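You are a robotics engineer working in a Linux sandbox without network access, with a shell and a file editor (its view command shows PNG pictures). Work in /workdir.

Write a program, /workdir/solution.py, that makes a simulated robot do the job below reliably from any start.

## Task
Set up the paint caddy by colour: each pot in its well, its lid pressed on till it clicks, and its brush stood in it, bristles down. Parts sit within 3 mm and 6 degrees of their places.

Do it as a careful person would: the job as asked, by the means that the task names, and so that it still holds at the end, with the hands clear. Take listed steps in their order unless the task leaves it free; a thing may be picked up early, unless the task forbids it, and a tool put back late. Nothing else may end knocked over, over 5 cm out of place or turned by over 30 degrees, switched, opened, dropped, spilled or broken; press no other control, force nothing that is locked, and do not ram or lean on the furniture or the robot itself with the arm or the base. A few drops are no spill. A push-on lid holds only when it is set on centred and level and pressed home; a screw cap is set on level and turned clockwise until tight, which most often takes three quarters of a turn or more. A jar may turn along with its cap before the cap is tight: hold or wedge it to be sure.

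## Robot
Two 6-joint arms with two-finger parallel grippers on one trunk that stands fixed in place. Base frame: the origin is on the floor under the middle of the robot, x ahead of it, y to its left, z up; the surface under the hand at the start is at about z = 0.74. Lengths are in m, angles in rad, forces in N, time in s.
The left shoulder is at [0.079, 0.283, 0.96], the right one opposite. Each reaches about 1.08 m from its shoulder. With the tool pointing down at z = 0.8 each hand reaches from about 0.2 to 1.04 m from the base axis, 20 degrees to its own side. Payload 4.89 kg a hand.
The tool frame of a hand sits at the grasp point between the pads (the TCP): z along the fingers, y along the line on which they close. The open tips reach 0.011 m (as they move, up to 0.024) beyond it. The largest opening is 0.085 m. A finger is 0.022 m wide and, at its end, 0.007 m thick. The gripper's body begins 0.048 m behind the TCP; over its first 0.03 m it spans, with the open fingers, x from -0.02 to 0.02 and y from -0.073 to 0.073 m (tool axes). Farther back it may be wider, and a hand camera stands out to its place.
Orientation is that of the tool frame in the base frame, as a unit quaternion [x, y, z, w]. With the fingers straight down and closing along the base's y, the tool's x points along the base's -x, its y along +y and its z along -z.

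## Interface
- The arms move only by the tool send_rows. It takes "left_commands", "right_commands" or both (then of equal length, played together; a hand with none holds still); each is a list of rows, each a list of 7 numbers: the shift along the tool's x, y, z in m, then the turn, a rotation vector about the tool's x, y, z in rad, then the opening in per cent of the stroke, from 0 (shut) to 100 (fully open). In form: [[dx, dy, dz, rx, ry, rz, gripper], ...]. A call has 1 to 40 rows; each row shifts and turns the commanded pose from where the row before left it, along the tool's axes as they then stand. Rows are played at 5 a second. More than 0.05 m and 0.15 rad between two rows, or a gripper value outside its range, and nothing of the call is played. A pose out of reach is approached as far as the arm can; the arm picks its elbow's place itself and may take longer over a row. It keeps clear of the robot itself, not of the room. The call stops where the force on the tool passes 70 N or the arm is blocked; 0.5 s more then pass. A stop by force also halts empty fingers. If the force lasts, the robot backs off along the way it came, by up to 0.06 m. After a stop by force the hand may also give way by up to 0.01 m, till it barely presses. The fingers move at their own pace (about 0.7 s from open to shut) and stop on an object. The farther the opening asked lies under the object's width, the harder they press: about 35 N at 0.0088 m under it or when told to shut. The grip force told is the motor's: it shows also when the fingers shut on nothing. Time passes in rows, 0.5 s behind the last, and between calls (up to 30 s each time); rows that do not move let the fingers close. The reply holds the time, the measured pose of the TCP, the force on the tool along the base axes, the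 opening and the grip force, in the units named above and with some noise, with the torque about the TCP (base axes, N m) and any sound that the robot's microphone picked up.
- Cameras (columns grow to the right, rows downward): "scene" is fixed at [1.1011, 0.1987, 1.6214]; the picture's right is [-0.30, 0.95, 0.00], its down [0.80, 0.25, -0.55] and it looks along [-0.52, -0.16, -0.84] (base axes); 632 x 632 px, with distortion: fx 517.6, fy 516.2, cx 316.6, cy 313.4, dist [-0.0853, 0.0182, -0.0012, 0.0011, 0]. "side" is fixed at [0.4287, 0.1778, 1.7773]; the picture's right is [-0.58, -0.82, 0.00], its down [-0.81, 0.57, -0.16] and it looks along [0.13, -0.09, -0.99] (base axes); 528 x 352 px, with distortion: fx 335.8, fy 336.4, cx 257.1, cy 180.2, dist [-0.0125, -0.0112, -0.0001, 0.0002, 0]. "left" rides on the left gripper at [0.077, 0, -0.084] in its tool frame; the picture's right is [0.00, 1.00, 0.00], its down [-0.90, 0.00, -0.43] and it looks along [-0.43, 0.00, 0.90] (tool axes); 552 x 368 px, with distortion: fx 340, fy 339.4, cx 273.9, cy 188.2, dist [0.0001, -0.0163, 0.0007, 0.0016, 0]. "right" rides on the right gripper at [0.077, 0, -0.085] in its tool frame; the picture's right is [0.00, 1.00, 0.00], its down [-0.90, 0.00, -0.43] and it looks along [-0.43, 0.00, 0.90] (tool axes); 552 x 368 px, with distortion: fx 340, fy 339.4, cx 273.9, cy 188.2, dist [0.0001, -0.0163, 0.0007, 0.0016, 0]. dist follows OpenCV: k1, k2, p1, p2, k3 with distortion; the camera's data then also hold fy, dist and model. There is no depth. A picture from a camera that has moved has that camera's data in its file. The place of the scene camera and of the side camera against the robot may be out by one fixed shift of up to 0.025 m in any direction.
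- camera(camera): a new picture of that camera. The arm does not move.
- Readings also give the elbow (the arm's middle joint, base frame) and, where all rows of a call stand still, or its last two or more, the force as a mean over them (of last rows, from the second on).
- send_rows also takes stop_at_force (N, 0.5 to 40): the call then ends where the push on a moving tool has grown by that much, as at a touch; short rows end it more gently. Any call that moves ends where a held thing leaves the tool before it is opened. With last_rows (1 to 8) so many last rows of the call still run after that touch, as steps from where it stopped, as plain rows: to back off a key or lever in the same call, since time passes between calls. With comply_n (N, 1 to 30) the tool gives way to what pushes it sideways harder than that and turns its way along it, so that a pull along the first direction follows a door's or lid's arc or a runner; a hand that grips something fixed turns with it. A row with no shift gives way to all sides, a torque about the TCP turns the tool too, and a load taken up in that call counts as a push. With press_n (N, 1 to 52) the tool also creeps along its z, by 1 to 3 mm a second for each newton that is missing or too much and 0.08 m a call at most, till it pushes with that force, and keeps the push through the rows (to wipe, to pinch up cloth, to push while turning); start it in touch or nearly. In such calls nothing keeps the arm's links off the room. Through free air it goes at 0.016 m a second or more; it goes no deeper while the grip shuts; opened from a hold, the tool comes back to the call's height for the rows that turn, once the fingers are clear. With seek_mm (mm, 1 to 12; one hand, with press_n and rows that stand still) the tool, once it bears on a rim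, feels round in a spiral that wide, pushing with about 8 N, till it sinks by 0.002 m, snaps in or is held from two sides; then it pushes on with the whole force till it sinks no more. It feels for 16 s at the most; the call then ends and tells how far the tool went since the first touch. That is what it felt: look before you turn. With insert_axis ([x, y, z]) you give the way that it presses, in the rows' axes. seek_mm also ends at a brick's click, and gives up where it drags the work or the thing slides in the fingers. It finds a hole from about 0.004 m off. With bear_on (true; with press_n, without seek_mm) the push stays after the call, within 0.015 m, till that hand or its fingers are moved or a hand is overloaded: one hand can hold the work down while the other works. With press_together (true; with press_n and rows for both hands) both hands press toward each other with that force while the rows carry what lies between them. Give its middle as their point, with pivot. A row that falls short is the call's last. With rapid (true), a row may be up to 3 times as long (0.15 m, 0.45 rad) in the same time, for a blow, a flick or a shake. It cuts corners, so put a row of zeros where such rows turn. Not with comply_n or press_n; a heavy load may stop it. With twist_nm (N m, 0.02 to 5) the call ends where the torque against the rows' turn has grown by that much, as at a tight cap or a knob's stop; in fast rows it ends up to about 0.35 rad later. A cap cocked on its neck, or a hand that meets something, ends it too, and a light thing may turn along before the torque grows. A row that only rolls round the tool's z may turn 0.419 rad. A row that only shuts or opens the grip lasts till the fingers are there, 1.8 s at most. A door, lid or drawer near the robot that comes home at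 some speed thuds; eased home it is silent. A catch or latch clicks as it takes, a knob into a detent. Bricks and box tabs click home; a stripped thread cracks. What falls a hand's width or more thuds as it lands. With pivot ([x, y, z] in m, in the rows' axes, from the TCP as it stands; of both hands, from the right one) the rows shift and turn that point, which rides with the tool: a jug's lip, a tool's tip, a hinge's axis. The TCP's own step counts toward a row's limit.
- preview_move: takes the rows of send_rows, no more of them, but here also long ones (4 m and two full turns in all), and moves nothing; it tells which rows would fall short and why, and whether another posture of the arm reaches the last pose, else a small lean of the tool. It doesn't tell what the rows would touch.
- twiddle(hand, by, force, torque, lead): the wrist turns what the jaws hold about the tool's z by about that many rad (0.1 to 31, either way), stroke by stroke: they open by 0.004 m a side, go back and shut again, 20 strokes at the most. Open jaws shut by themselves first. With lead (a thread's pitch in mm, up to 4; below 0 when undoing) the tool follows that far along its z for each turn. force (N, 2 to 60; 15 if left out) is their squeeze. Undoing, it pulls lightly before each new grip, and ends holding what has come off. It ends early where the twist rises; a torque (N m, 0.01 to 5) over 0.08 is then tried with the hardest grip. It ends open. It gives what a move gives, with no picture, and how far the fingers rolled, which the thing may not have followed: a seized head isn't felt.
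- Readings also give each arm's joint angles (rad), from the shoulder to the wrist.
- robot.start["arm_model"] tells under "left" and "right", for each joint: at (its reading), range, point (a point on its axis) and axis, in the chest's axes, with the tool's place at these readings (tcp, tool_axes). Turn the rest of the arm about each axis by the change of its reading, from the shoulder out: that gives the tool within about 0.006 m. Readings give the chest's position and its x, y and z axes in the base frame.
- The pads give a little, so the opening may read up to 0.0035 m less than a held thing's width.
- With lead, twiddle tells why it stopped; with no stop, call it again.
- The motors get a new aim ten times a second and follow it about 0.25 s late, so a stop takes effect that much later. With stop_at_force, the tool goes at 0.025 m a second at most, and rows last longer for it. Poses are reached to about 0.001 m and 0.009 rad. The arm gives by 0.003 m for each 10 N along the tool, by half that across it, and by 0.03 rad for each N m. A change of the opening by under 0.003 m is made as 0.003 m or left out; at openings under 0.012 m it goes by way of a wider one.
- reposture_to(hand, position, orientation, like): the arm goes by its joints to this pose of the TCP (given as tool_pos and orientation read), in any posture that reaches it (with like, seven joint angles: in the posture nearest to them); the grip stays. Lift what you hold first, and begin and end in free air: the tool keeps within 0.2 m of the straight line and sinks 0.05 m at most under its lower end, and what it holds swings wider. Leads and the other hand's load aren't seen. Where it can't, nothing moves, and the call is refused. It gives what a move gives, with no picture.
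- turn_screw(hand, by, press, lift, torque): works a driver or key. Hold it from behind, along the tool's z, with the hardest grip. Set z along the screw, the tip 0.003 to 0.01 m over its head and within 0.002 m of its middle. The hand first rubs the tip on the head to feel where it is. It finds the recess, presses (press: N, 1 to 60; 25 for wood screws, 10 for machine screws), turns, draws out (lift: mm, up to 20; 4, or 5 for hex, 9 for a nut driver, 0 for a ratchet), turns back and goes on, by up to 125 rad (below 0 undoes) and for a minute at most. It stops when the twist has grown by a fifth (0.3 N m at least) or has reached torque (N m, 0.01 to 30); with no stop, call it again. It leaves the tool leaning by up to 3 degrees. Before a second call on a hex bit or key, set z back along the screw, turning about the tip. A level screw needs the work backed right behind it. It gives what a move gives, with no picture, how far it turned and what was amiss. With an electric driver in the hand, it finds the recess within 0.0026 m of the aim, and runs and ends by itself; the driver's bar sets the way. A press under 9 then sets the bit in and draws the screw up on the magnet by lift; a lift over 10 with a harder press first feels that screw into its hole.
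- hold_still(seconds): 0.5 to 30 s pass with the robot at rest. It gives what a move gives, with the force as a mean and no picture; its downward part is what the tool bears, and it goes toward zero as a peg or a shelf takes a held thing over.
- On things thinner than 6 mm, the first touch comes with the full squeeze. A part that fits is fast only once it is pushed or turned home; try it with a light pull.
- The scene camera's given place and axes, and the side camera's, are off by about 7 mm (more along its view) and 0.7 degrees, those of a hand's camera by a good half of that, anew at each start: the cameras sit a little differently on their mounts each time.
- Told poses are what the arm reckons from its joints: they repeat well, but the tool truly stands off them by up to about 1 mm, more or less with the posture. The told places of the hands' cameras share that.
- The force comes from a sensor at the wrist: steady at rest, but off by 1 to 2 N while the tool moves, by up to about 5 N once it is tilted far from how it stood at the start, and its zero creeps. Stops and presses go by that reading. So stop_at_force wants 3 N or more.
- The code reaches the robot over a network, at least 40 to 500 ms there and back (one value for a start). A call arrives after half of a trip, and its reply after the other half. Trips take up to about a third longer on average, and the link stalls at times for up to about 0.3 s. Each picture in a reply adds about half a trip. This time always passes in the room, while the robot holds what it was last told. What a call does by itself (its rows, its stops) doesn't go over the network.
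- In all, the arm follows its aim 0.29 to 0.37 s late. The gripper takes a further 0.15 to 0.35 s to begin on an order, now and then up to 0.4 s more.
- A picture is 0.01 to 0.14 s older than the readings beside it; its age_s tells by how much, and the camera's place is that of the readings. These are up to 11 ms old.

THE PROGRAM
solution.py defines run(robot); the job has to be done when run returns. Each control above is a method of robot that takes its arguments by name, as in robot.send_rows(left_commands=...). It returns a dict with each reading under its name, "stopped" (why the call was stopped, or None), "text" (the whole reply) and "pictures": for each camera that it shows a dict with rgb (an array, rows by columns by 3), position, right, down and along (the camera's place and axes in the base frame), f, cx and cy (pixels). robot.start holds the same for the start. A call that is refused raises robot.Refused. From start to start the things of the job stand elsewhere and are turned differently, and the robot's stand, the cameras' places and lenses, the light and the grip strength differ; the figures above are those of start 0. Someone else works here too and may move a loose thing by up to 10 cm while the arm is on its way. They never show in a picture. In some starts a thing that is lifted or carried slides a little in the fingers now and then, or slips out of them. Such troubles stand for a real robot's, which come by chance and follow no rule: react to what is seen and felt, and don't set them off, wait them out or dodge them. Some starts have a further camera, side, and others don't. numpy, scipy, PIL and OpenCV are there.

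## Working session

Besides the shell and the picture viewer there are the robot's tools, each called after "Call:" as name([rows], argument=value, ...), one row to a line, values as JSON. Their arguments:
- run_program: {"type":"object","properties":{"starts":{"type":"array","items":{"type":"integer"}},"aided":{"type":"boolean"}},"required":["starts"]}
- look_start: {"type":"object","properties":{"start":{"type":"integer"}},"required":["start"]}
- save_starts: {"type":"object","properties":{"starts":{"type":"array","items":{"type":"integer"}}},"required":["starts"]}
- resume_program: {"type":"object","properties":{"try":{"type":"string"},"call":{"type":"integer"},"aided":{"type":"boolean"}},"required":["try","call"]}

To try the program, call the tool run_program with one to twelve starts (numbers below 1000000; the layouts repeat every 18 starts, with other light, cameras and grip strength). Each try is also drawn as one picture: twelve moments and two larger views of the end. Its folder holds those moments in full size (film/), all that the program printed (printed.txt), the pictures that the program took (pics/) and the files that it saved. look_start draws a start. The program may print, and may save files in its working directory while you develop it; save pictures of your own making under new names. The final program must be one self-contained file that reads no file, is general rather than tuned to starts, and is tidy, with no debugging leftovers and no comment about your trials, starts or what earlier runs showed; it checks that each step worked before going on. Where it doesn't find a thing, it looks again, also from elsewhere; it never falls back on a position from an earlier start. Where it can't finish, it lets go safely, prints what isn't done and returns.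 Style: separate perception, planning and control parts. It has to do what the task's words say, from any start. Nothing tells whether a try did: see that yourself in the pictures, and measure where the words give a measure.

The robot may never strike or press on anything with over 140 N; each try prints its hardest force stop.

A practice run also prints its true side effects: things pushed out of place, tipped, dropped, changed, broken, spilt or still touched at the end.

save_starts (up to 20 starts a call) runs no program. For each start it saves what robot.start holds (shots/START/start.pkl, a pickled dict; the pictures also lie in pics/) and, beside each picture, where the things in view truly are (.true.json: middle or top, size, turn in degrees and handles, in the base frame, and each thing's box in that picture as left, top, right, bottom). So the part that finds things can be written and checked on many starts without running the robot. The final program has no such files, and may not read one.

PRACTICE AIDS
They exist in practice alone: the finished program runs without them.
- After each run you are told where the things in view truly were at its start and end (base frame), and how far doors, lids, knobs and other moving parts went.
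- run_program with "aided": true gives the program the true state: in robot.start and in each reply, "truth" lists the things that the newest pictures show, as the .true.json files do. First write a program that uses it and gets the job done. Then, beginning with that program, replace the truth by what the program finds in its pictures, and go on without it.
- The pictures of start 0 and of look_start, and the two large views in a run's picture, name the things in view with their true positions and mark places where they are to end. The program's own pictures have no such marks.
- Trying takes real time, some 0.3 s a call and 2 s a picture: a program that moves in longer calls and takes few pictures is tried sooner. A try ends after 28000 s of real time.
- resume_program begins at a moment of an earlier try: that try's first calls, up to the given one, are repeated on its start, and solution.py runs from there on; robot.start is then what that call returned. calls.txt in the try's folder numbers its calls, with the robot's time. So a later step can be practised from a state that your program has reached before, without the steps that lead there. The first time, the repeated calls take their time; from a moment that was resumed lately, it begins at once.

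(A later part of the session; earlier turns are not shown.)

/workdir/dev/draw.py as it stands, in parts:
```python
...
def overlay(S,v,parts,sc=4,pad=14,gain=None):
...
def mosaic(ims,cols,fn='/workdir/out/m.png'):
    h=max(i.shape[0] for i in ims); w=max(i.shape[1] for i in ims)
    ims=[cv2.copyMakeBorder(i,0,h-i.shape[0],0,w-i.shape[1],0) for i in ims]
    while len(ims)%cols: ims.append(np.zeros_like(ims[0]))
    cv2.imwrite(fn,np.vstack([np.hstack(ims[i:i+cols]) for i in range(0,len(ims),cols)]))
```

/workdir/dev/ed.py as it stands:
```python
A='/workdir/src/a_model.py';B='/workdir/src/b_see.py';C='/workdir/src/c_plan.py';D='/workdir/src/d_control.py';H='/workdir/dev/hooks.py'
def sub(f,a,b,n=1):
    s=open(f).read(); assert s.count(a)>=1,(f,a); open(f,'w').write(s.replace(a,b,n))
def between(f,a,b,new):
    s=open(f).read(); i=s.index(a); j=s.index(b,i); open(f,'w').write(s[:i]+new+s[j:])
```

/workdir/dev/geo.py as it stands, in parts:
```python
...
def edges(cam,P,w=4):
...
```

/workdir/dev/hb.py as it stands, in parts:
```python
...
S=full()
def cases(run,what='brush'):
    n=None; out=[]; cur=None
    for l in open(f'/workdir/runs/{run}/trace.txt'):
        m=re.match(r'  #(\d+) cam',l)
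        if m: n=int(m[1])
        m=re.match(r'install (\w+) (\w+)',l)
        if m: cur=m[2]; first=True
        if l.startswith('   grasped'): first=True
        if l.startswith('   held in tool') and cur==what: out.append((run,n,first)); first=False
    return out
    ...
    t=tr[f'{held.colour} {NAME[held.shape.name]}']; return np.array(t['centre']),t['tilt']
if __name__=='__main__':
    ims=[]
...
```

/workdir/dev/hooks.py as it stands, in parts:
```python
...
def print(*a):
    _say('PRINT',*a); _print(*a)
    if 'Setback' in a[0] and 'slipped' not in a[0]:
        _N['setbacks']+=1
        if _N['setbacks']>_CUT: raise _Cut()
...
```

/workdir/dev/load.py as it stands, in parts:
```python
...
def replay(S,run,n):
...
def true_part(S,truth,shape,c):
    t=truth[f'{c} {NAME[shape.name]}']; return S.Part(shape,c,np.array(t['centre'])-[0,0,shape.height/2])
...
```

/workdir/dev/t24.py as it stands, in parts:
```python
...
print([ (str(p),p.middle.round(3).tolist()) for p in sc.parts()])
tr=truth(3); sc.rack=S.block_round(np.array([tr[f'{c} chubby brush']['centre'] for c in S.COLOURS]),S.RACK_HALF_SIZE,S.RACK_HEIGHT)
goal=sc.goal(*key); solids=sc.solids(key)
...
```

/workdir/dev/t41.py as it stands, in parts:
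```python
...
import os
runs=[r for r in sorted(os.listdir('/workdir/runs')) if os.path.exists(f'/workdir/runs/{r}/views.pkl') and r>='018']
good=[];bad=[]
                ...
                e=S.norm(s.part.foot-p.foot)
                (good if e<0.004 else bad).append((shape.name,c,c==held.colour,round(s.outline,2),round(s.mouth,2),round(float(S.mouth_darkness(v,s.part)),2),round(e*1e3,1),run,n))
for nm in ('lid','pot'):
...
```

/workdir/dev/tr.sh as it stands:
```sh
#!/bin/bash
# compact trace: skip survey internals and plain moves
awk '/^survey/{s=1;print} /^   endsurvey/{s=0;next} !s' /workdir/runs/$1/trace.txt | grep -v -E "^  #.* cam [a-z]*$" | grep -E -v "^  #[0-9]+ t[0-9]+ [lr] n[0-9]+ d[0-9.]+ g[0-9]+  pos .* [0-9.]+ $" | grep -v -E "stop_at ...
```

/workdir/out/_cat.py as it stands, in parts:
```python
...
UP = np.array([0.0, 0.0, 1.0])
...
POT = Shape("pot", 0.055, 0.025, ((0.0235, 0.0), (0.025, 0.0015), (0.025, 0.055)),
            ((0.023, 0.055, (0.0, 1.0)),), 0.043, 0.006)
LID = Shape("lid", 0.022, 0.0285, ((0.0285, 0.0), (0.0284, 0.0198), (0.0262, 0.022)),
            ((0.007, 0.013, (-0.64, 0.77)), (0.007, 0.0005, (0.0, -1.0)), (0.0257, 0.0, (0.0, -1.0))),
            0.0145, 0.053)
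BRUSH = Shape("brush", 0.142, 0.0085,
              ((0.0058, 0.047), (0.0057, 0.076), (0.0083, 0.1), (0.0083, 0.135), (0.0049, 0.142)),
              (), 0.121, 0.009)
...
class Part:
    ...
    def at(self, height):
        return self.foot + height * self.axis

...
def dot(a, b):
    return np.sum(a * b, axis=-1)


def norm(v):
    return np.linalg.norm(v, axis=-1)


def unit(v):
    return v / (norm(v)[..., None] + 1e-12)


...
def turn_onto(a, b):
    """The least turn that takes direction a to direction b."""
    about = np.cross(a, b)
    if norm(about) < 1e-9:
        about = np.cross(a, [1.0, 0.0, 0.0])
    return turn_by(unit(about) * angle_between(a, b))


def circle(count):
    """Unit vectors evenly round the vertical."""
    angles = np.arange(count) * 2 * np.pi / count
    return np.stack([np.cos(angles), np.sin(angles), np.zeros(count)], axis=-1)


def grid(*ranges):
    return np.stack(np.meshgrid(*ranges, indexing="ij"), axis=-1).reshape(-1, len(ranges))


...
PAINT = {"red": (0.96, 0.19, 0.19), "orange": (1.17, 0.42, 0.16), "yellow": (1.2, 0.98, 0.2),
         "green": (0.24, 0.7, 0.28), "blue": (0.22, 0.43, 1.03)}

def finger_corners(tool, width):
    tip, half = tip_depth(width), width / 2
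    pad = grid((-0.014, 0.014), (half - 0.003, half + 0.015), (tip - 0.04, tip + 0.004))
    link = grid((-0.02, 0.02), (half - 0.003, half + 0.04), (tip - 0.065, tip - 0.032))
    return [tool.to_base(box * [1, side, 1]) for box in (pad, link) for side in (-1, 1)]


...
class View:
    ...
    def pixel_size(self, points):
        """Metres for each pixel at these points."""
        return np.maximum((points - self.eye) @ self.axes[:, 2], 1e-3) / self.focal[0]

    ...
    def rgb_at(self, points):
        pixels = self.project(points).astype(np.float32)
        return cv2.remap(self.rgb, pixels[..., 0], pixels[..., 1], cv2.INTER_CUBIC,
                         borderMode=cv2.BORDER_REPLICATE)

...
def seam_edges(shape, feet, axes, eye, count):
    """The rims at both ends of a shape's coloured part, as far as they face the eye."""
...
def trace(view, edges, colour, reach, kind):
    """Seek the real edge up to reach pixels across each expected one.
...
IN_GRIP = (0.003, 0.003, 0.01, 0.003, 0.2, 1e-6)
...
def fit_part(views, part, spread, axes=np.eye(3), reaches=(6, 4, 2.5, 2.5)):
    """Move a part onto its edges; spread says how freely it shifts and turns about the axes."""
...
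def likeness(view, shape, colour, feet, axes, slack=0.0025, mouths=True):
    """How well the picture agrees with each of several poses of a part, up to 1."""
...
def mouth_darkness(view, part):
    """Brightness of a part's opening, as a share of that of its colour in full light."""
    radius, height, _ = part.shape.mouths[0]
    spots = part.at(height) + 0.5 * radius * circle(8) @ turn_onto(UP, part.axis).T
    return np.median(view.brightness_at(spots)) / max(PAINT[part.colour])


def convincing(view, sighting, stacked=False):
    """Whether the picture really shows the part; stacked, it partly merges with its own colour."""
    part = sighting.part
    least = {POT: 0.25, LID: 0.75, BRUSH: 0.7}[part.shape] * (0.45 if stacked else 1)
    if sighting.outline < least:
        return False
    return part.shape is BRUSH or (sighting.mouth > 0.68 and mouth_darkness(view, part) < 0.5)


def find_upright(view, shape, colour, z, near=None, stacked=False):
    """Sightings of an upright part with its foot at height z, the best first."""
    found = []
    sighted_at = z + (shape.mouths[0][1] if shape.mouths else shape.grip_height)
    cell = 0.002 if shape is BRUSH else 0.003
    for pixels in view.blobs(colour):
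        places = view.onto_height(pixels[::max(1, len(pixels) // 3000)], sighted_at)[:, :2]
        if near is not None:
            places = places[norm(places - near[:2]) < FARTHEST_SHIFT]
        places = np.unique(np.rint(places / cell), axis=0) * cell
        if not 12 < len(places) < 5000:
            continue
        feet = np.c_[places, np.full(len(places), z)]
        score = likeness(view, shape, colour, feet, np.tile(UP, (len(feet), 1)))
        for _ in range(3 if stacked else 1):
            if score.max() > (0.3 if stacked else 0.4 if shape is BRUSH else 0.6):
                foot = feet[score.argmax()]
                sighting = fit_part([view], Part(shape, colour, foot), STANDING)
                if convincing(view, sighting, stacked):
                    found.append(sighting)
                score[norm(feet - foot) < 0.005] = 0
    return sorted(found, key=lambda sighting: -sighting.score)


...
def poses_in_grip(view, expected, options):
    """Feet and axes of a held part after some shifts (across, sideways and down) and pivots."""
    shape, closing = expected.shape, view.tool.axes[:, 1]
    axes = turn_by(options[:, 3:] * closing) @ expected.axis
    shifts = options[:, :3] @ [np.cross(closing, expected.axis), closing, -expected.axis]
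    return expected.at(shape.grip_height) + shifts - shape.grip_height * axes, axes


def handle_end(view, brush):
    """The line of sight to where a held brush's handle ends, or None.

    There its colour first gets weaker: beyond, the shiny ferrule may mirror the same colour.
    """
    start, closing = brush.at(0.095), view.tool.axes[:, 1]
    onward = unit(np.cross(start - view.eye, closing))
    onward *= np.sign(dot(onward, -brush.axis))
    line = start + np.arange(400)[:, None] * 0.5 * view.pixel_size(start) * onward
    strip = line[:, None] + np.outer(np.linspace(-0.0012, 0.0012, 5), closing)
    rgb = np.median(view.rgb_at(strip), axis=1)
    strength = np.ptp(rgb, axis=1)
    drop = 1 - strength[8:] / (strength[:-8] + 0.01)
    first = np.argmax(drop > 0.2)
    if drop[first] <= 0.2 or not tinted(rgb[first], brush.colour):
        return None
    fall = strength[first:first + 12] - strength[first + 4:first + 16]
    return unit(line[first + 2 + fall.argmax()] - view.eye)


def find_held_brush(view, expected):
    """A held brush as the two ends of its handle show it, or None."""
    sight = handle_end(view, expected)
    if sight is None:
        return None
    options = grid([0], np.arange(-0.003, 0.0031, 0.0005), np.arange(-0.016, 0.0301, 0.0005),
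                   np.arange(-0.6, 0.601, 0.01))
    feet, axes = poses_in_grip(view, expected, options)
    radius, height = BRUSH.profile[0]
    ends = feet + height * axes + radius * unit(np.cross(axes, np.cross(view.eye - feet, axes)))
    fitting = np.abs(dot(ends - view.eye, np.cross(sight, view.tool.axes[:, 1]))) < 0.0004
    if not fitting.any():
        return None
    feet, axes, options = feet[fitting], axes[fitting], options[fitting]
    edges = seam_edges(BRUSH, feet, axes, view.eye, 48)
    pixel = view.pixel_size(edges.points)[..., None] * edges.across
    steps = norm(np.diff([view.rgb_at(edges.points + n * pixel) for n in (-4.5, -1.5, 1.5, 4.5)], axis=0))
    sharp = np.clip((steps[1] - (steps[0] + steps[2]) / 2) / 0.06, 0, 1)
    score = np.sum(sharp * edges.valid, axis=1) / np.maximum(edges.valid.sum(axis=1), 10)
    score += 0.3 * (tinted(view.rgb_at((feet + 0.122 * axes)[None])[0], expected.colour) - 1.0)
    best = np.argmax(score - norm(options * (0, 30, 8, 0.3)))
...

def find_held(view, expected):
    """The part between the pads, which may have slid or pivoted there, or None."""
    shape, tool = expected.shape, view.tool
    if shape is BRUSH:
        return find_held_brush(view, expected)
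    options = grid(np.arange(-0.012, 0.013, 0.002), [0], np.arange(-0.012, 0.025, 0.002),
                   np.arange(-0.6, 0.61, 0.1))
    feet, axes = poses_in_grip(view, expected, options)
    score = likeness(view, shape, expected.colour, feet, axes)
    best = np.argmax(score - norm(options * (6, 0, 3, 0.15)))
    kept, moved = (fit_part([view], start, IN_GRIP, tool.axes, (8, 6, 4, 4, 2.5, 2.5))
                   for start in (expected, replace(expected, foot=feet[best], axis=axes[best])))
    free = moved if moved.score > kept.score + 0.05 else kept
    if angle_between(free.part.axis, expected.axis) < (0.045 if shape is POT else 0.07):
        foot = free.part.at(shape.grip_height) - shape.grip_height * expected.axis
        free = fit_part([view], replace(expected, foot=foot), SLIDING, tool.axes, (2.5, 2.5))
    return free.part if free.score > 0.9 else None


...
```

View /workdir/out/m.png

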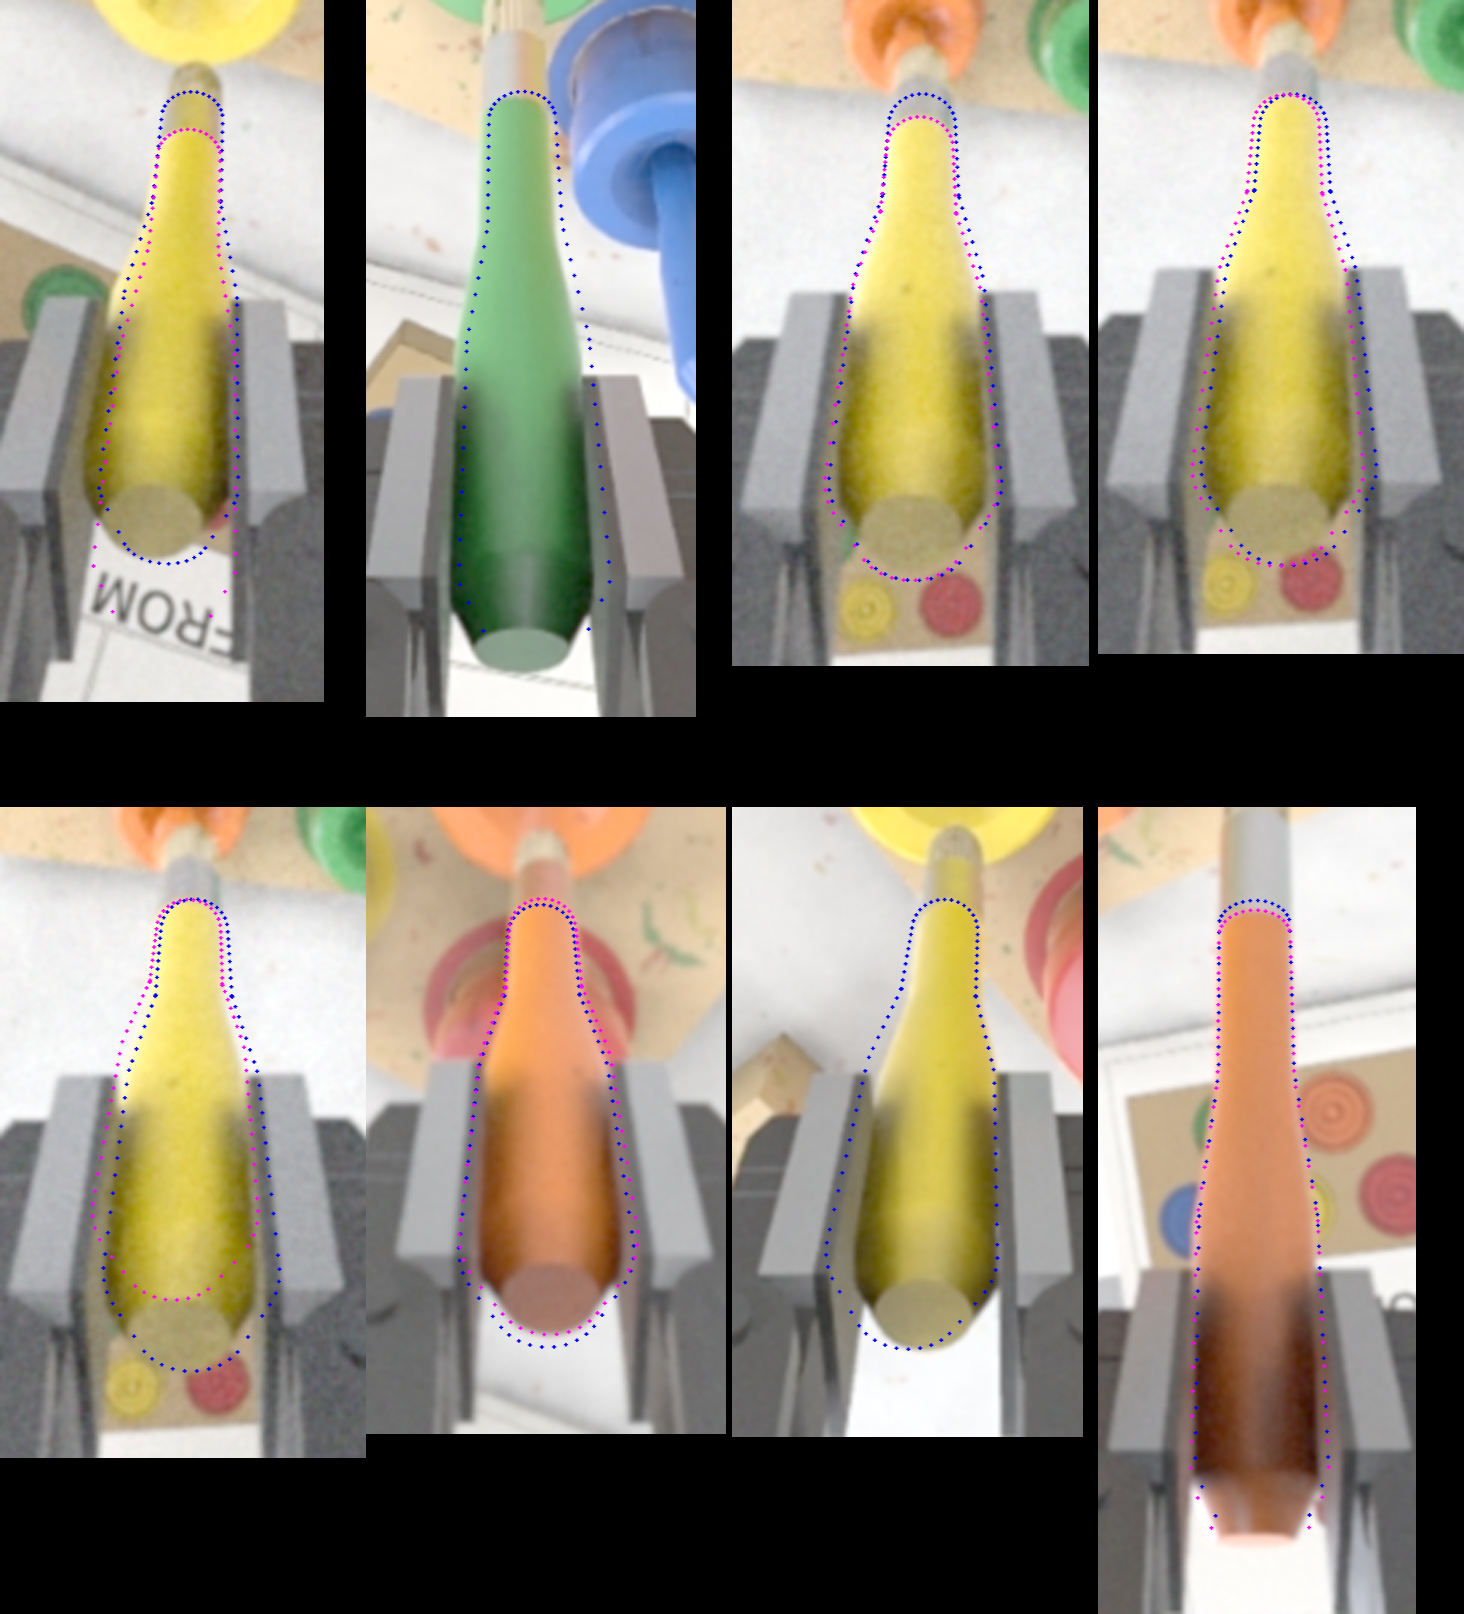

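```bash
cd /workdir/dev; python - <<'E'
from ed import *
between(B,'def handle_end','def find_held(','''def handle_end(view, brush):
    """The line of sight to where a held brush's handle ends, or None.

    There its colour first gets weaker: beyond, the shiny ferrule may mirror the same colour.
    """
    start, closing = brush.at(0.095), view.tool.axes[:, 1]
    onward = unit(np.cross(start - view.eye, closing))
    onward *= np.sign(dot(onward, -brush.axis))
    line = start + np.arange(400)[:, None] * 0.5 * view.pixel_size(start) * onward
    rgb = np.median(view.rgb_at(line[:, None] + np.outer(np.linspace(-1, 1, 5), 0.0012 * closing)), axis=1)
    strength = dot(tint(rgb), unit(tint(PAINT[brush.colour])))
    falls = strength[8:-16] < 0.8 * strength[:-24]
    first = falls.argmax()
    if not falls[first] or nearest_colour(rgb[first]) != brush.colour:
        return None
    steepest = np.argmax(strength[first:first + 12] - strength[first + 4:first + 16])
    return unit(line[first + 2 + steepest] - view.eye)


def sharpness(view, edges):
    """For each pose, the share of its edges at which the picture changes abruptly."""
    pixel = view.pixel_size(edges.points)[..., None] * edges.across
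    samples = [view.rgb_at(edges.points + count * pixel) for count in (-4.5, -1.5, 1.5, 4.5)]
    inner, middle, outer = norm(np.diff(samples, axis=0))
    sharp = np.clip((middle - (inner + outer) / 2) / 0.06, 0, 1)
    return np.sum(sharp * edges.valid, axis=1) / np.maximum(edges.valid.sum(axis=1), 10)


def find_held_brush(view, expected):
    """A held brush as the two ends of its handle show it, or None."""
    sight = handle_end(view, expected)
    if sight is None:
        return None
    options = grid((-0.005, 0, 0.005), np.arange(-0.003, 0.0031, 0.0006),
                   np.arange(-0.016, 0.0301, 0.0005), np.arange(-0.6, 0.601, 0.01))
    feet, axes = poses_in_grip(view, expected, options)
    radius, height = BRUSH.profile[0]
    ends = feet + height * axes + radius * unit(np.cross(axes, np.cross(view.eye - feet, axes)))
    fitting = np.abs(dot(ends - view.eye, np.cross(sight, view.tool.axes[:, 1]))) < 0.0004
    if not fitting.any():
        return None
    feet, axes = feet[fitting], axes[fitting]
    score = sharpness(view, seam_edges(BRUSH, feet, axes, view.eye, 48))
    best = np.argmax(score - norm(options[fitting] * (25, 30, 8, 0.3)))
    brush = replace(expected, foot=feet[best], axis=axes[best])
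    DBG[:] = score[best], options[fitting][best]
    return fit_part([view], brush, IN_GRIP, view.tool.axes, (3, 2.5)).part if score[best] > 0.6 else None


DBG = []


''')
sub(B,'''def finger_corners(''','''def tint(rgb):
    return rgb - np.mean(rgb, axis=-1, keepdims=True)


def nearest_colour(rgb):
    """The paint whose hue is nearest to that of a pixel value, however pale or dark it is."""
    return max(PAINT, key=lambda colour: dot(tint(rgb), unit(tint(PAINT[colour]))))


def finger_corners(''')
between(B,'def convincing','def find_upright','''def rim_colour(view, part):
    """The paint that the face round a part's opening shows."""
    rim = (part.shape.profile[-1][0] - 0.001) * circle(16) @ turn_onto(UP, part.axis).T
    return nearest_colour(np.median(view.rgb_at(part.at(part.shape.height) + rim[None])[0], axis=0))


def convincing(view, sighting, stacked=False):
    """Whether the picture really shows the part; stacked, its outline merges with its own colour."""
    part = sighting.part
    if not stacked and sighting.outline < {POT: 0.25, LID: 0.75, BRUSH: 0.7}[part.shape]:
        return False
    return part.shape is BRUSH or (sighting.mouth > 0.72 and mouth_darkness(view, part) < 0.5
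                                   and rim_colour(view, part) == part.colour)


''')
E
sed -i "s/round(e\*1e3,1),run,n))/round(e*1e3,1),run,n,S.rim_colour(v,s.part)))/" t41.py
cat >> t41.py <<'E'
print('true ones with the wrong colour',[x for x in good if x[-1]!=x[1]], len(good))
E
python t41.py; python hb5.py 010
```

```text
lid 130 [[0.17, 0.21, 0.04], [0.19, 0.54, 0.04], [0.29, 0.94, 0.05], [0.46, 1.0, 0.1], [0.8, 1.0, 0.25]]
160
('lid', 'red', True, np.float64(0.67), np.float64(1.0), 0.1, np.float64(88.9), '018_start40', 432, 'orange')
('lid', 'yellow', True, np.float64(0.11), np.float64(0.71), 0.56, np.float64(5.7), '018_start46', 446, 'yellow')
('lid', 'orange', True, np.float64(0.2), np.float64(0.69), 0.11, np.float64(4.9), '018_start37', 530, 'orange')
('lid', 'yellow', False, np.float64(0.04), np.float64(0.56), 0.09, np.float64(4.2), '018_start41', 433, 'yellow')
('lid', 'orange', True, np.float64(0.21), np.float64(0.52), 0.11, np.float64(4.2), '018_start40', 485, 'orange')
('lid', 'orange', True, np.float64(0.19), np.float64(0.5), 0.38, np.float64(5.0), '018_start44', 422, 'orange')
('lid', 'orange', True, np.float64(0.23), np.float64(0.48), 0.12, np.float64(4.7), '018_start36', 832, 'orange')
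('lid', 'yellow', True, np.float64(0.19), np.float64(0.48), 0.76, np.float64(9.8), '018_start42', 434, 'yellow')
('lid', 'orange', False, np.float64(0.04), np.float64(0.46), 0.31, np.float64(46.8), '018_start36', 490, 'orange')
('lid', 'yellow', False, np.float64(0.17), np.float64(0.46), 0.73, np.float64(9.3), '018_start40', 373, 'yellow')
pot 72 [[0.01, 0.19, 0.15], [0.07, 0.22, 0.16], [0.15, 0.87, 0.18], [0.5, 0.98, 0.24], [0.81, 1.0, 0.37]]
187
('pot', 'red', False, np.float64(0.54), np.float64(1.0), 0.36, np.float64(87.0), '018_start41', 224, 'orange')
('pot', 'red', False, np.float64(0.61), np.float64(1.0), 0.37, np.float64(88.1), '018_start43', 296, 'orange')
('pot', 'red', False, np.float64(0.52), np.float64(0.98), 0.39, np.float64(86.7), '018_start45', 271, 'orange')
('pot', 'red', False, np.float64(0.33), np.float64(0.97), 0.32, np.float64(88.8), '018_start38', 317, 'orange')
('pot', 'red', False, np.float64(0.49), np.float64(0.93), 0.35, np.float64(85.5), '018_start41', 258, 'orange')
('pot', 'orange', True, np.float64(0.06), np.float64(0.55), 0.29, np.float64(12.3), '018_start41', 258, 'orange')
('pot', 'orange', False, np.float64(0.06), np.float64(0.5), 0.43, np.float64(26.1), '018_start47', 242, 'orange')
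('pot', 'red', True, np.float64(0.06), np.float64(0.49), 0.19, np.float64(9.2), '018_start39', 206, 'red')
('pot', 'yellow', False, np.float64(0.13), np.float64(0.48), 0.42, np.float64(25.7), '018_start41', 292, 'yellow')
('pot', 'red', False, np.float64(0.19), np.float64(0.48), 0.39, np.float64(89.3), '018_start43', 296, 'orange')
true ones with the wrong colour [('lid', 'red', False, np.float64(0.03), np.float64(1.0), 0.05, np.float64(1.1), '018_start38', 551, 'orange'), ('lid', 'red', False, np.float64(0.03), np.float64(1.0), 0.05, np.float64(1.1), '018_start38', 551, 'orange')] 367
017_start3 1403 red slant 38.0 before [ 1.3 -2.1  1.8] after [ 2.6 -0.   0.1] tilt 2.4 1 1.0 lid 1.93
017_start3 1471 orange slant 37.0 before [-1.2 -0.5 -0.3] after [-2.2 -0.5  1.9] tilt 2.8 0 1.0 lid 1.55
017_start5 1006 yellow slant 43.0 before [-0.9 -1.8 -6.1] after [-4.  -0.5 13.8] tilt 4.6 0 0.64 lid 1.66
017_start5 1017 yellow slant 43.0 before [-0.5 -1.2 -6.2] after [-5.2  0.1  1.5] tilt 4.5 0 0.7 lid 1.63
017_start5 1028 yellow slant 43.0 before [-0.5 -1.4 -6. ] after [-4.8 -0.4  2.1] tilt 4.1 1 0.76 lid 1.67
018_start38 551 yellow slant 44.0 before [ 2.5 -1.8  1.7] after [-6.1 -2.7 18.5] tilt 8.5 1 0.63 lid 1.57
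018_start38 599 yellow NONE 44.0 0.6317339738210043
018_start38 651 yellow slant 44.0 before [ 2.7 -0.4  7.4] after [-4.8 -0.5  0.7] tilt 4.8 1 0.95 lid 1.62
018_start41 534 yellow slant 3.0 before [-1.8  2.5  4.9] after [-2.1  2.1  5.5] tilt 4.4 6 0.73 lid 0.74
018_start41 576 yellow slant 0.0 before [ 0.5 -0.2 -1.6] after [-2.6 -0.3  1.1] tilt 21.3 21 0.88 lid 0.0
018_start41 646 yellow slant 1.0 before [ 2.6  0.4 -1.2] after [-2.4  0.1  0.8] tilt 20.7 20 0.94 lid 0.0
018_start41 765 yellow slant 0.0 before [-2.1 -0.4  0.3] after [-2.2 -0.2  0.8] tilt 20.2 20 0.94 lid 0.0
018_start41 830 yellow slant 0.0 before [-1.9 -0.2 -0.6] after [-2.2 -0.3  0.2] tilt 21.4 21 0.97 lid 0.0
018_start41 842 yellow slant 0.0 before [-1.8 -0.9 -0.1] after [-2.  -0.5  0.8] tilt 21.0 20 0.97 lid 0.0
018_start41 922 yellow slant 2.0 before [ 1.2  0.2 -2.5] after [-2.   0.1 -0.2] tilt 19.9 19 0.86 lid 0.0
018_start41 1206 yellow slant 3.0 before [-3.   1.1  5.6] after [-2.3  0.5  3.4] tilt 5.7 7 0.77 lid 0.98
018_start41 1344 yellow slant 3.0 before [-2.5  0.2  2. ] after [-2.3  0.   1.3] tilt 20.7 20 0.9 lid 0.0
018_start41 1382 yellow slant 43.0 before [-1.4 -0.3  3.5] after [-1.6  0.  16.6] tilt 2.9 1 0.73 lid 1.49
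018_start41 1406 yellow NONE 47.0 0.554350083874118
018_start41 1418 yellow slant 47.0 before [ -4.6  -0.5 -25.9] after [-15.5  -2.5 -22.1] tilt 6.7 4 0.6 lid 1.36
018_start41 1431 yellow NONE 47.0 0.566130115139869
018_start41 1444 yellow NONE 47.0 0.5243635972340902
348 [-0.68  0.03  0.6 ] [0.74 0.56 0.68]
```

```bash
cd /workdir/dev; ./tr.sh 018_start36 170 | awk '/install orange brush/{s=1} s' | head -75; echo; ./tr.sh 018_start41 170 | grep -B4 -A6 "red brush is not where" | head -50
```

```text
install orange brush
hover orange brush
   grip right lean 0 roll -0.06 gap 71.2 err [-1.3, -1.3, 0.0] true_tilt 0
   grasped o0.83 m0.00 x0.00 tilt 2.6 slant 0
aim right
   held in tool [1.0, 0.0, 14.5] tilt 0.1 err [-4.5, -2.9, 0.1] true_tilt 3
   goal [0.5725, 0.0431, 0.749] err [-0.5, -0.9, 0.0] true_tilt 0
insert right orange brush
   lined up: foot-goal [0.1, -0.9, 70.0] tilt 0.3
  #523 t886 r n24 d60.0 g0 sf6 pos [0.5732, 0.0432, 0.9437] F [-0.3, 0.3, 0.8] w 0.0168 34.4 STOP r7 FORCE
   lined up: foot-goal [0.0, 0.8, 70.2] tilt 0.4
  #531 t896 r n25 d60.2 g0 sf6 pos [0.5727, 0.0434, 0.9438] F [0.0, 0.2, 1.2] w 0.0163 34.8 STOP r7 FORCE
   lined up: foot-goal [0.1, -0.2, 69.5] tilt 0.2
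  #538 t906 r n24 d59.5 g0 sf6 pos [0.5707, 0.0428, 0.942] F [-0.2, -0.1, 1.1] w 0.0163 34.5 STOP r8 FORCE
   lined up: foot-goal [-0.3, 0.8, 69.8] tilt 0.5
  #548 t919 r n24 d59.8 g0 sf6 pos [0.5736, 0.044, 0.9444] F [-0.2, 0.3, 1.5] w 0.0163 34.8 STOP r7 FORCE
   lined up: foot-goal [0.3, -0.7, 70.5] tilt 0.1
  #555 t929 r n25 d60.5 g0 sf6 pos [0.5718, 0.0447, 0.9435] F [-0.5, 0.0, 1.1] w 0.0163 35.1 STOP r8 FORCE
   lined up: foot-goal [0.4, -0.0, 70.3] tilt 0.2
  #565 t942 r n25 d60.3 g0 sf6 pos [0.5735, 0.0419, 0.9438] F [-0.4, 0.2, 0.6] w 0.0163 34.5 STOP r7 FORCE
PRINT Setback: the orange brush does not go into its place.
aim right
   held in tool [1.0, -0.0, 14.5] tilt 0.2 err [-4.4, -2.3, -0.0] true_tilt 3
   goal [0.5728, 0.0431, 0.749] err [-1.2, -0.9, 0.0] true_tilt 0
insert right orange brush
   lined up: foot-goal [0.4, -0.2, 69.8] tilt 0.1
  #574 t954 r n24 d59.8 g0 sf6 pos [0.5731, 0.0427, 0.9438] F [-0.7, 0.2, 0.5] w 0.0163 34.9 STOP r7 FORCE
   lined up: foot-goal [0.7, -0.5, 70.3] tilt 0.1
  #581 t963 r n25 d60.3 g0 sf6 pos [0.5729, 0.0426, 0.9433] F [-0.9, 0.4, 1.6] w 0.0163 34.9 STOP r8 FORCE
   lined up: foot-goal [0.1, -0.4, 69.3] tilt 0.2
  #588 t973 r n24 d59.3 g0 sf6 pos [0.5716, 0.0422, 0.9426] F [-0.5, 0.4, 0.7] w 0.0163 34.4 STOP r7 FORCE
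   lined up: foot-goal [0.5, -0.0, 70.4] tilt 0.2
  #598 t986 r n25 d60.4 g0 sf6 pos [0.5747, 0.0446, 0.9455] F [-0.4, 0.5, 0.8] w 0.0163 34.8 STOP r7 FORCE
   lined up: foot-goal [-0.4, 0.7, 69.7] tilt 0.6
  #605 t996 r n24 d59.7 g0 sf6 pos [0.5729, 0.045, 0.9439] F [-0.3, 0.3, 1.2] w 0.0163 34.7 STOP r7 FORCE
   lined up: foot-goal [-0.6, -0.6, 69.5] tilt 0.4
  #612 t1006 r n24 d59.5 g0 sf6 pos [0.5743, 0.0415, 0.9437] F [0.3, 0.5, 0.6] w 0.0163 35.1 STOP r7 FORCE
PRINT Setback: the orange brush does not go into its place.
put_back right
set_down right  orange brush
  #619 t1018 r n13 d51.0 g0 sf4 pos [0.7384, -0.3354, 0.9209] F [0.0, 0.5, -0.6] w 0.0163 35.1 STOP r7 FORCE
search orange brush
   looked [0.739, -0.335, 0.78] 4
   exactly orange brush truth ([0.74, -0.334, 0.817], 'tilt', 0, 'yaw', -78.0)
   noted orange brush [ 0.738 -0.335  0.817] [-0.  0.  1.] loose err [-1.6, -0.9, 0.0] true_tilt 0
hover orange brush
   grip right lean 0 roll -0.06 gap 71.0 err [-1.5, -1.2, -0.1] true_tilt 0
  #644 t1068 r n3 d60.0 g0  pos [0.7382, -0.3356, 0.9413] F [-0.2, 0.5, -0.8] w 0.0 28.8 STOP r3 the held thing left the tool
PRINT Setback: the orange brush has slipped out of the fingers.
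search orange brush
   looked [0.738, -0.335, 0.78] 4
   exactly orange brush truth ([0.737, -0.333, 0.817], 'tilt', 4, 'yaw', -80.0)
   noted orange brush [ 0.735 -0.334  0.817] [-0.07  0.02  1.  ] loose err [-1.7, -1.0, 0.0] true_tilt 4
hover orange brush
PRINT Setback: the orange brush is not where it was.
search orange brush
   looked [0.735, -0.334, 0.78] 4
   exactly orange brush truth ([0.737, -0.333, 0.817], 'tilt', 4, 'yaw', -80.0)
   noted orange brush [ 0.735 -0.334  0.817] [-0.07  0.03  1.  ] loose err [-1.7, -0.8, -0.0] true_tilt 4
hover orange brush
PRINT Setback: the orange brush is not where it was.
search orange brush
   looked [0.735, -0.334, 0.78] 4
   exactly orange brush truth ([0.737, -0.333, 0.817], 'tilt', 4, 'yaw', -80.0)
   noted orange brush [ 0.735 -0.334  0.817] [-0.07  0.02  1.  ] loose err [-1.6, -0.8, 0.1] true_tilt 4
hover orange brush
PRINT Setback: the orange brush is not where it was.
search orange brush
   looked [0.735, -0.334, 0.78] 4
   exactly orange brush truth ([0.737, -0.333, 0.817], 'tilt', 4, 'yaw', -80.0)
   noted orange brush [ 0.735 -0.334  0.817] [-0.07  0.02  1.  ] loose err [-1.6, -0.9, -0.1] true_tilt 4
hover orange brush
PRINT Setback: the orange brush is not where it was.
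search orange brush
   looked [0.735, -0.334, 0.78] 4

  #1063 t1482 r n13 d51.0 g0 sf4 pos [0.8463, -0.2619, 0.8953] F [0.6, 0.2, 1.8] w 0.0165 27.8 
  #1064 t1485 r n12 d11.2 g0 sf4 pos [0.846, -0.2622, 0.8858] F [0.6, 0.9, 4.1] w 0.0165 28.3 
install red brush
hover red brush
PRINT Setback: the red brush is not where it was.
search red brush
   looked [0.874, -0.393, 0.78] 4
   exactly red brush truth ([0.874, -0.391, 0.817], 'tilt', 0, 'yaw', -79.0)
   noted red brush [ 0.873 -0.392  0.817] [ 0. -0.  1.] loose err [-1.0, -0.7, -0.2] true_tilt 0
hover red brush
PRINT Setback: the red brush is not where it was.
search red brush
   looked [0.873, -0.392, 0.78] 4
   exactly red brush truth ([0.874, -0.391, 0.817], 'tilt', 0, 'yaw', -79.0)
   noted red brush [ 0.873 -0.392  0.817] [-0. -0.  1.] loose err [-1.0, -0.8, 0.3] true_tilt 0
hover red brush
PRINT Setback: the red brush is not where it was.
search red brush
   looked [0.873, -0.392, 0.78] 4
   exactly red brush truth ([0.874, -0.391, 0.817], 'tilt', 0, 'yaw', -79.0)
   noted red brush [ 0.873 -0.392  0.816] [-0. -0.  1.] loose err [-0.8, -0.7, -0.6] true_tilt 0
hover red brush
   grip right lean 0 roll -0.0 gap 71.1 err [0.2, -0.6, -0.1] true_tilt 0
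```

```bash
cd /workdir/dev; cat > t43.py <<'E'
from hb import *
import os
def hovers(run):
    n=None; out=[]; cur=None
    for l in open(f'/workdir/runs/{run}/trace.txt'):
        m=re.match(r'  #(\d+) cam',l)
        if m: n=int(m[1])
        m=re.match(r'hover (\w+) (\w+)',l)
        if m: cur=m.groups()
        if l.startswith('   grip ') or 'is not where it was' in l: out.append((run,n,*cur,l.startswith('   grip ')))
    return out
if __name__=='__main__':
  runs=[r for r in sorted(os.listdir('/workdir/runs')) if os.path.exists(f'/workdir/runs/{r}/views.pkl') and r>='018']
  ims=[]; res=[]
  for r in runs:
    for run,n,c,what,ok in hovers(r):
        if what!='brush': continue
        v,_,tr=replay(S,run,n); p=true_part(S,tr,S.BRUSH,c); tilt=tr[f'{c} chubby brush']['tilt']
        log=[]; orig=S.convincing
        S.convincing=lambda view,s,stacked=False: log.append(s) or True
        S.find_upright(v,S.BRUSH,c,.746,p.foot); S.convincing=orig
        log=[s for s in log if S.norm(s.part.foot-p.foot)<.012]
        o=log[0].outline if log else 0
        res.append(o)
        if o<0.8 or tilt>1:
            print(run,n,c,ok,'tilt',tilt,[(round(s.outline,2),((s.part.middle-p.middle)*1e3).round(1).tolist()) for s in log], S.likeness(v,S.BRUSH,c,p.foot[None],p.axis[None]).round(2))
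            if o<.75: ims.append(overlay(S,v,[(s.part,(255,0,255)) for s in log] or [(p,(255,0,0))],sc=4,pad=20))
  print(np.percentile(res,(0,5,10,25,50,100)).round(2))
  mosaic(ims[:12],6)
E
python t43.py
```

```text
018_start36 662 orange False tilt 4 [(np.float64(0.62), [-6.5, 0.6, -0.0])] [0.82]
018_start36 680 orange False tilt 4 [(np.float64(0.65), [-6.7, 0.2, 0.0])] [0.73]
018_start36 698 orange False tilt 4 [(np.float64(0.64), [-6.6, 0.5, 0.0])] [0.77]
018_start36 716 orange False tilt 4 [(np.float64(0.68), [-6.6, 0.3, -0.1])] [0.77]
018_start36 734 orange False tilt 4 [(np.float64(0.7), [-6.5, 0.3, -0.0])] [0.82]
018_start36 752 orange False tilt 4 [(np.float64(0.59), [-6.4, 0.3, -0.0])] [0.77]
018_start36 785 orange False tilt 4 [(np.float64(0.64), [-6.4, 0.3, -0.0])] [0.77]
018_start36 803 orange False tilt 4 [(np.float64(0.64), [-6.6, 0.4, -0.0])] [0.77]
018_start36 821 orange True tilt 4 [(np.float64(0.67), [-6.6, 0.3, -0.1])] [0.73]
018_start37 359 blue True tilt 0 [(np.float64(0.39), [0.3, -6.1, 0.0])] [0.36]
018_start37 384 yellow True tilt 0 [(np.float64(0.73), [-1.6, -0.8, 0.2])] [0.77]
018_start37 661 orange True tilt 4 [(np.float64(0.75), [-2.1, -0.5, 0.0])] [0.82]
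018_start38 716 red True tilt 0 [(np.float64(0.36), [8.6, -1.2, 0.1])] [0.44]
018_start39 399 red True tilt 0 [(np.float64(0.58), [0.0, -5.5, 0.1])] [0.32]
018_start39 589 blue True tilt 0 [(np.float64(0.77), [-0.4, -0.6, -0.0])] [0.73]
018_start40 362 blue True tilt 0 [(np.float64(0.25), [-0.4, -10.6, 0.1])] [0.32]
018_start41 1069 red False tilt 0 [] [0.36]
018_start41 1087 red False tilt 0 [] [0.41]
018_start41 1105 red False tilt 0 [(np.float64(0.17), [10.7, -4.8, -0.0])] [0.45]
018_start41 1123 red True tilt 0 [(np.float64(0.32), [7.6, -2.4, 0.0])] [0.32]
018_start43 380 blue True tilt 0 [(np.float64(0.22), [1.0, -10.8, -0.0])] [0.27]
018_start43 404 green True tilt 0 [(np.float64(0.25), [1.9, -10.0, -0.0])] [0.32]
[0.   0.25 0.39 0.75 0.94 1.  ]
```

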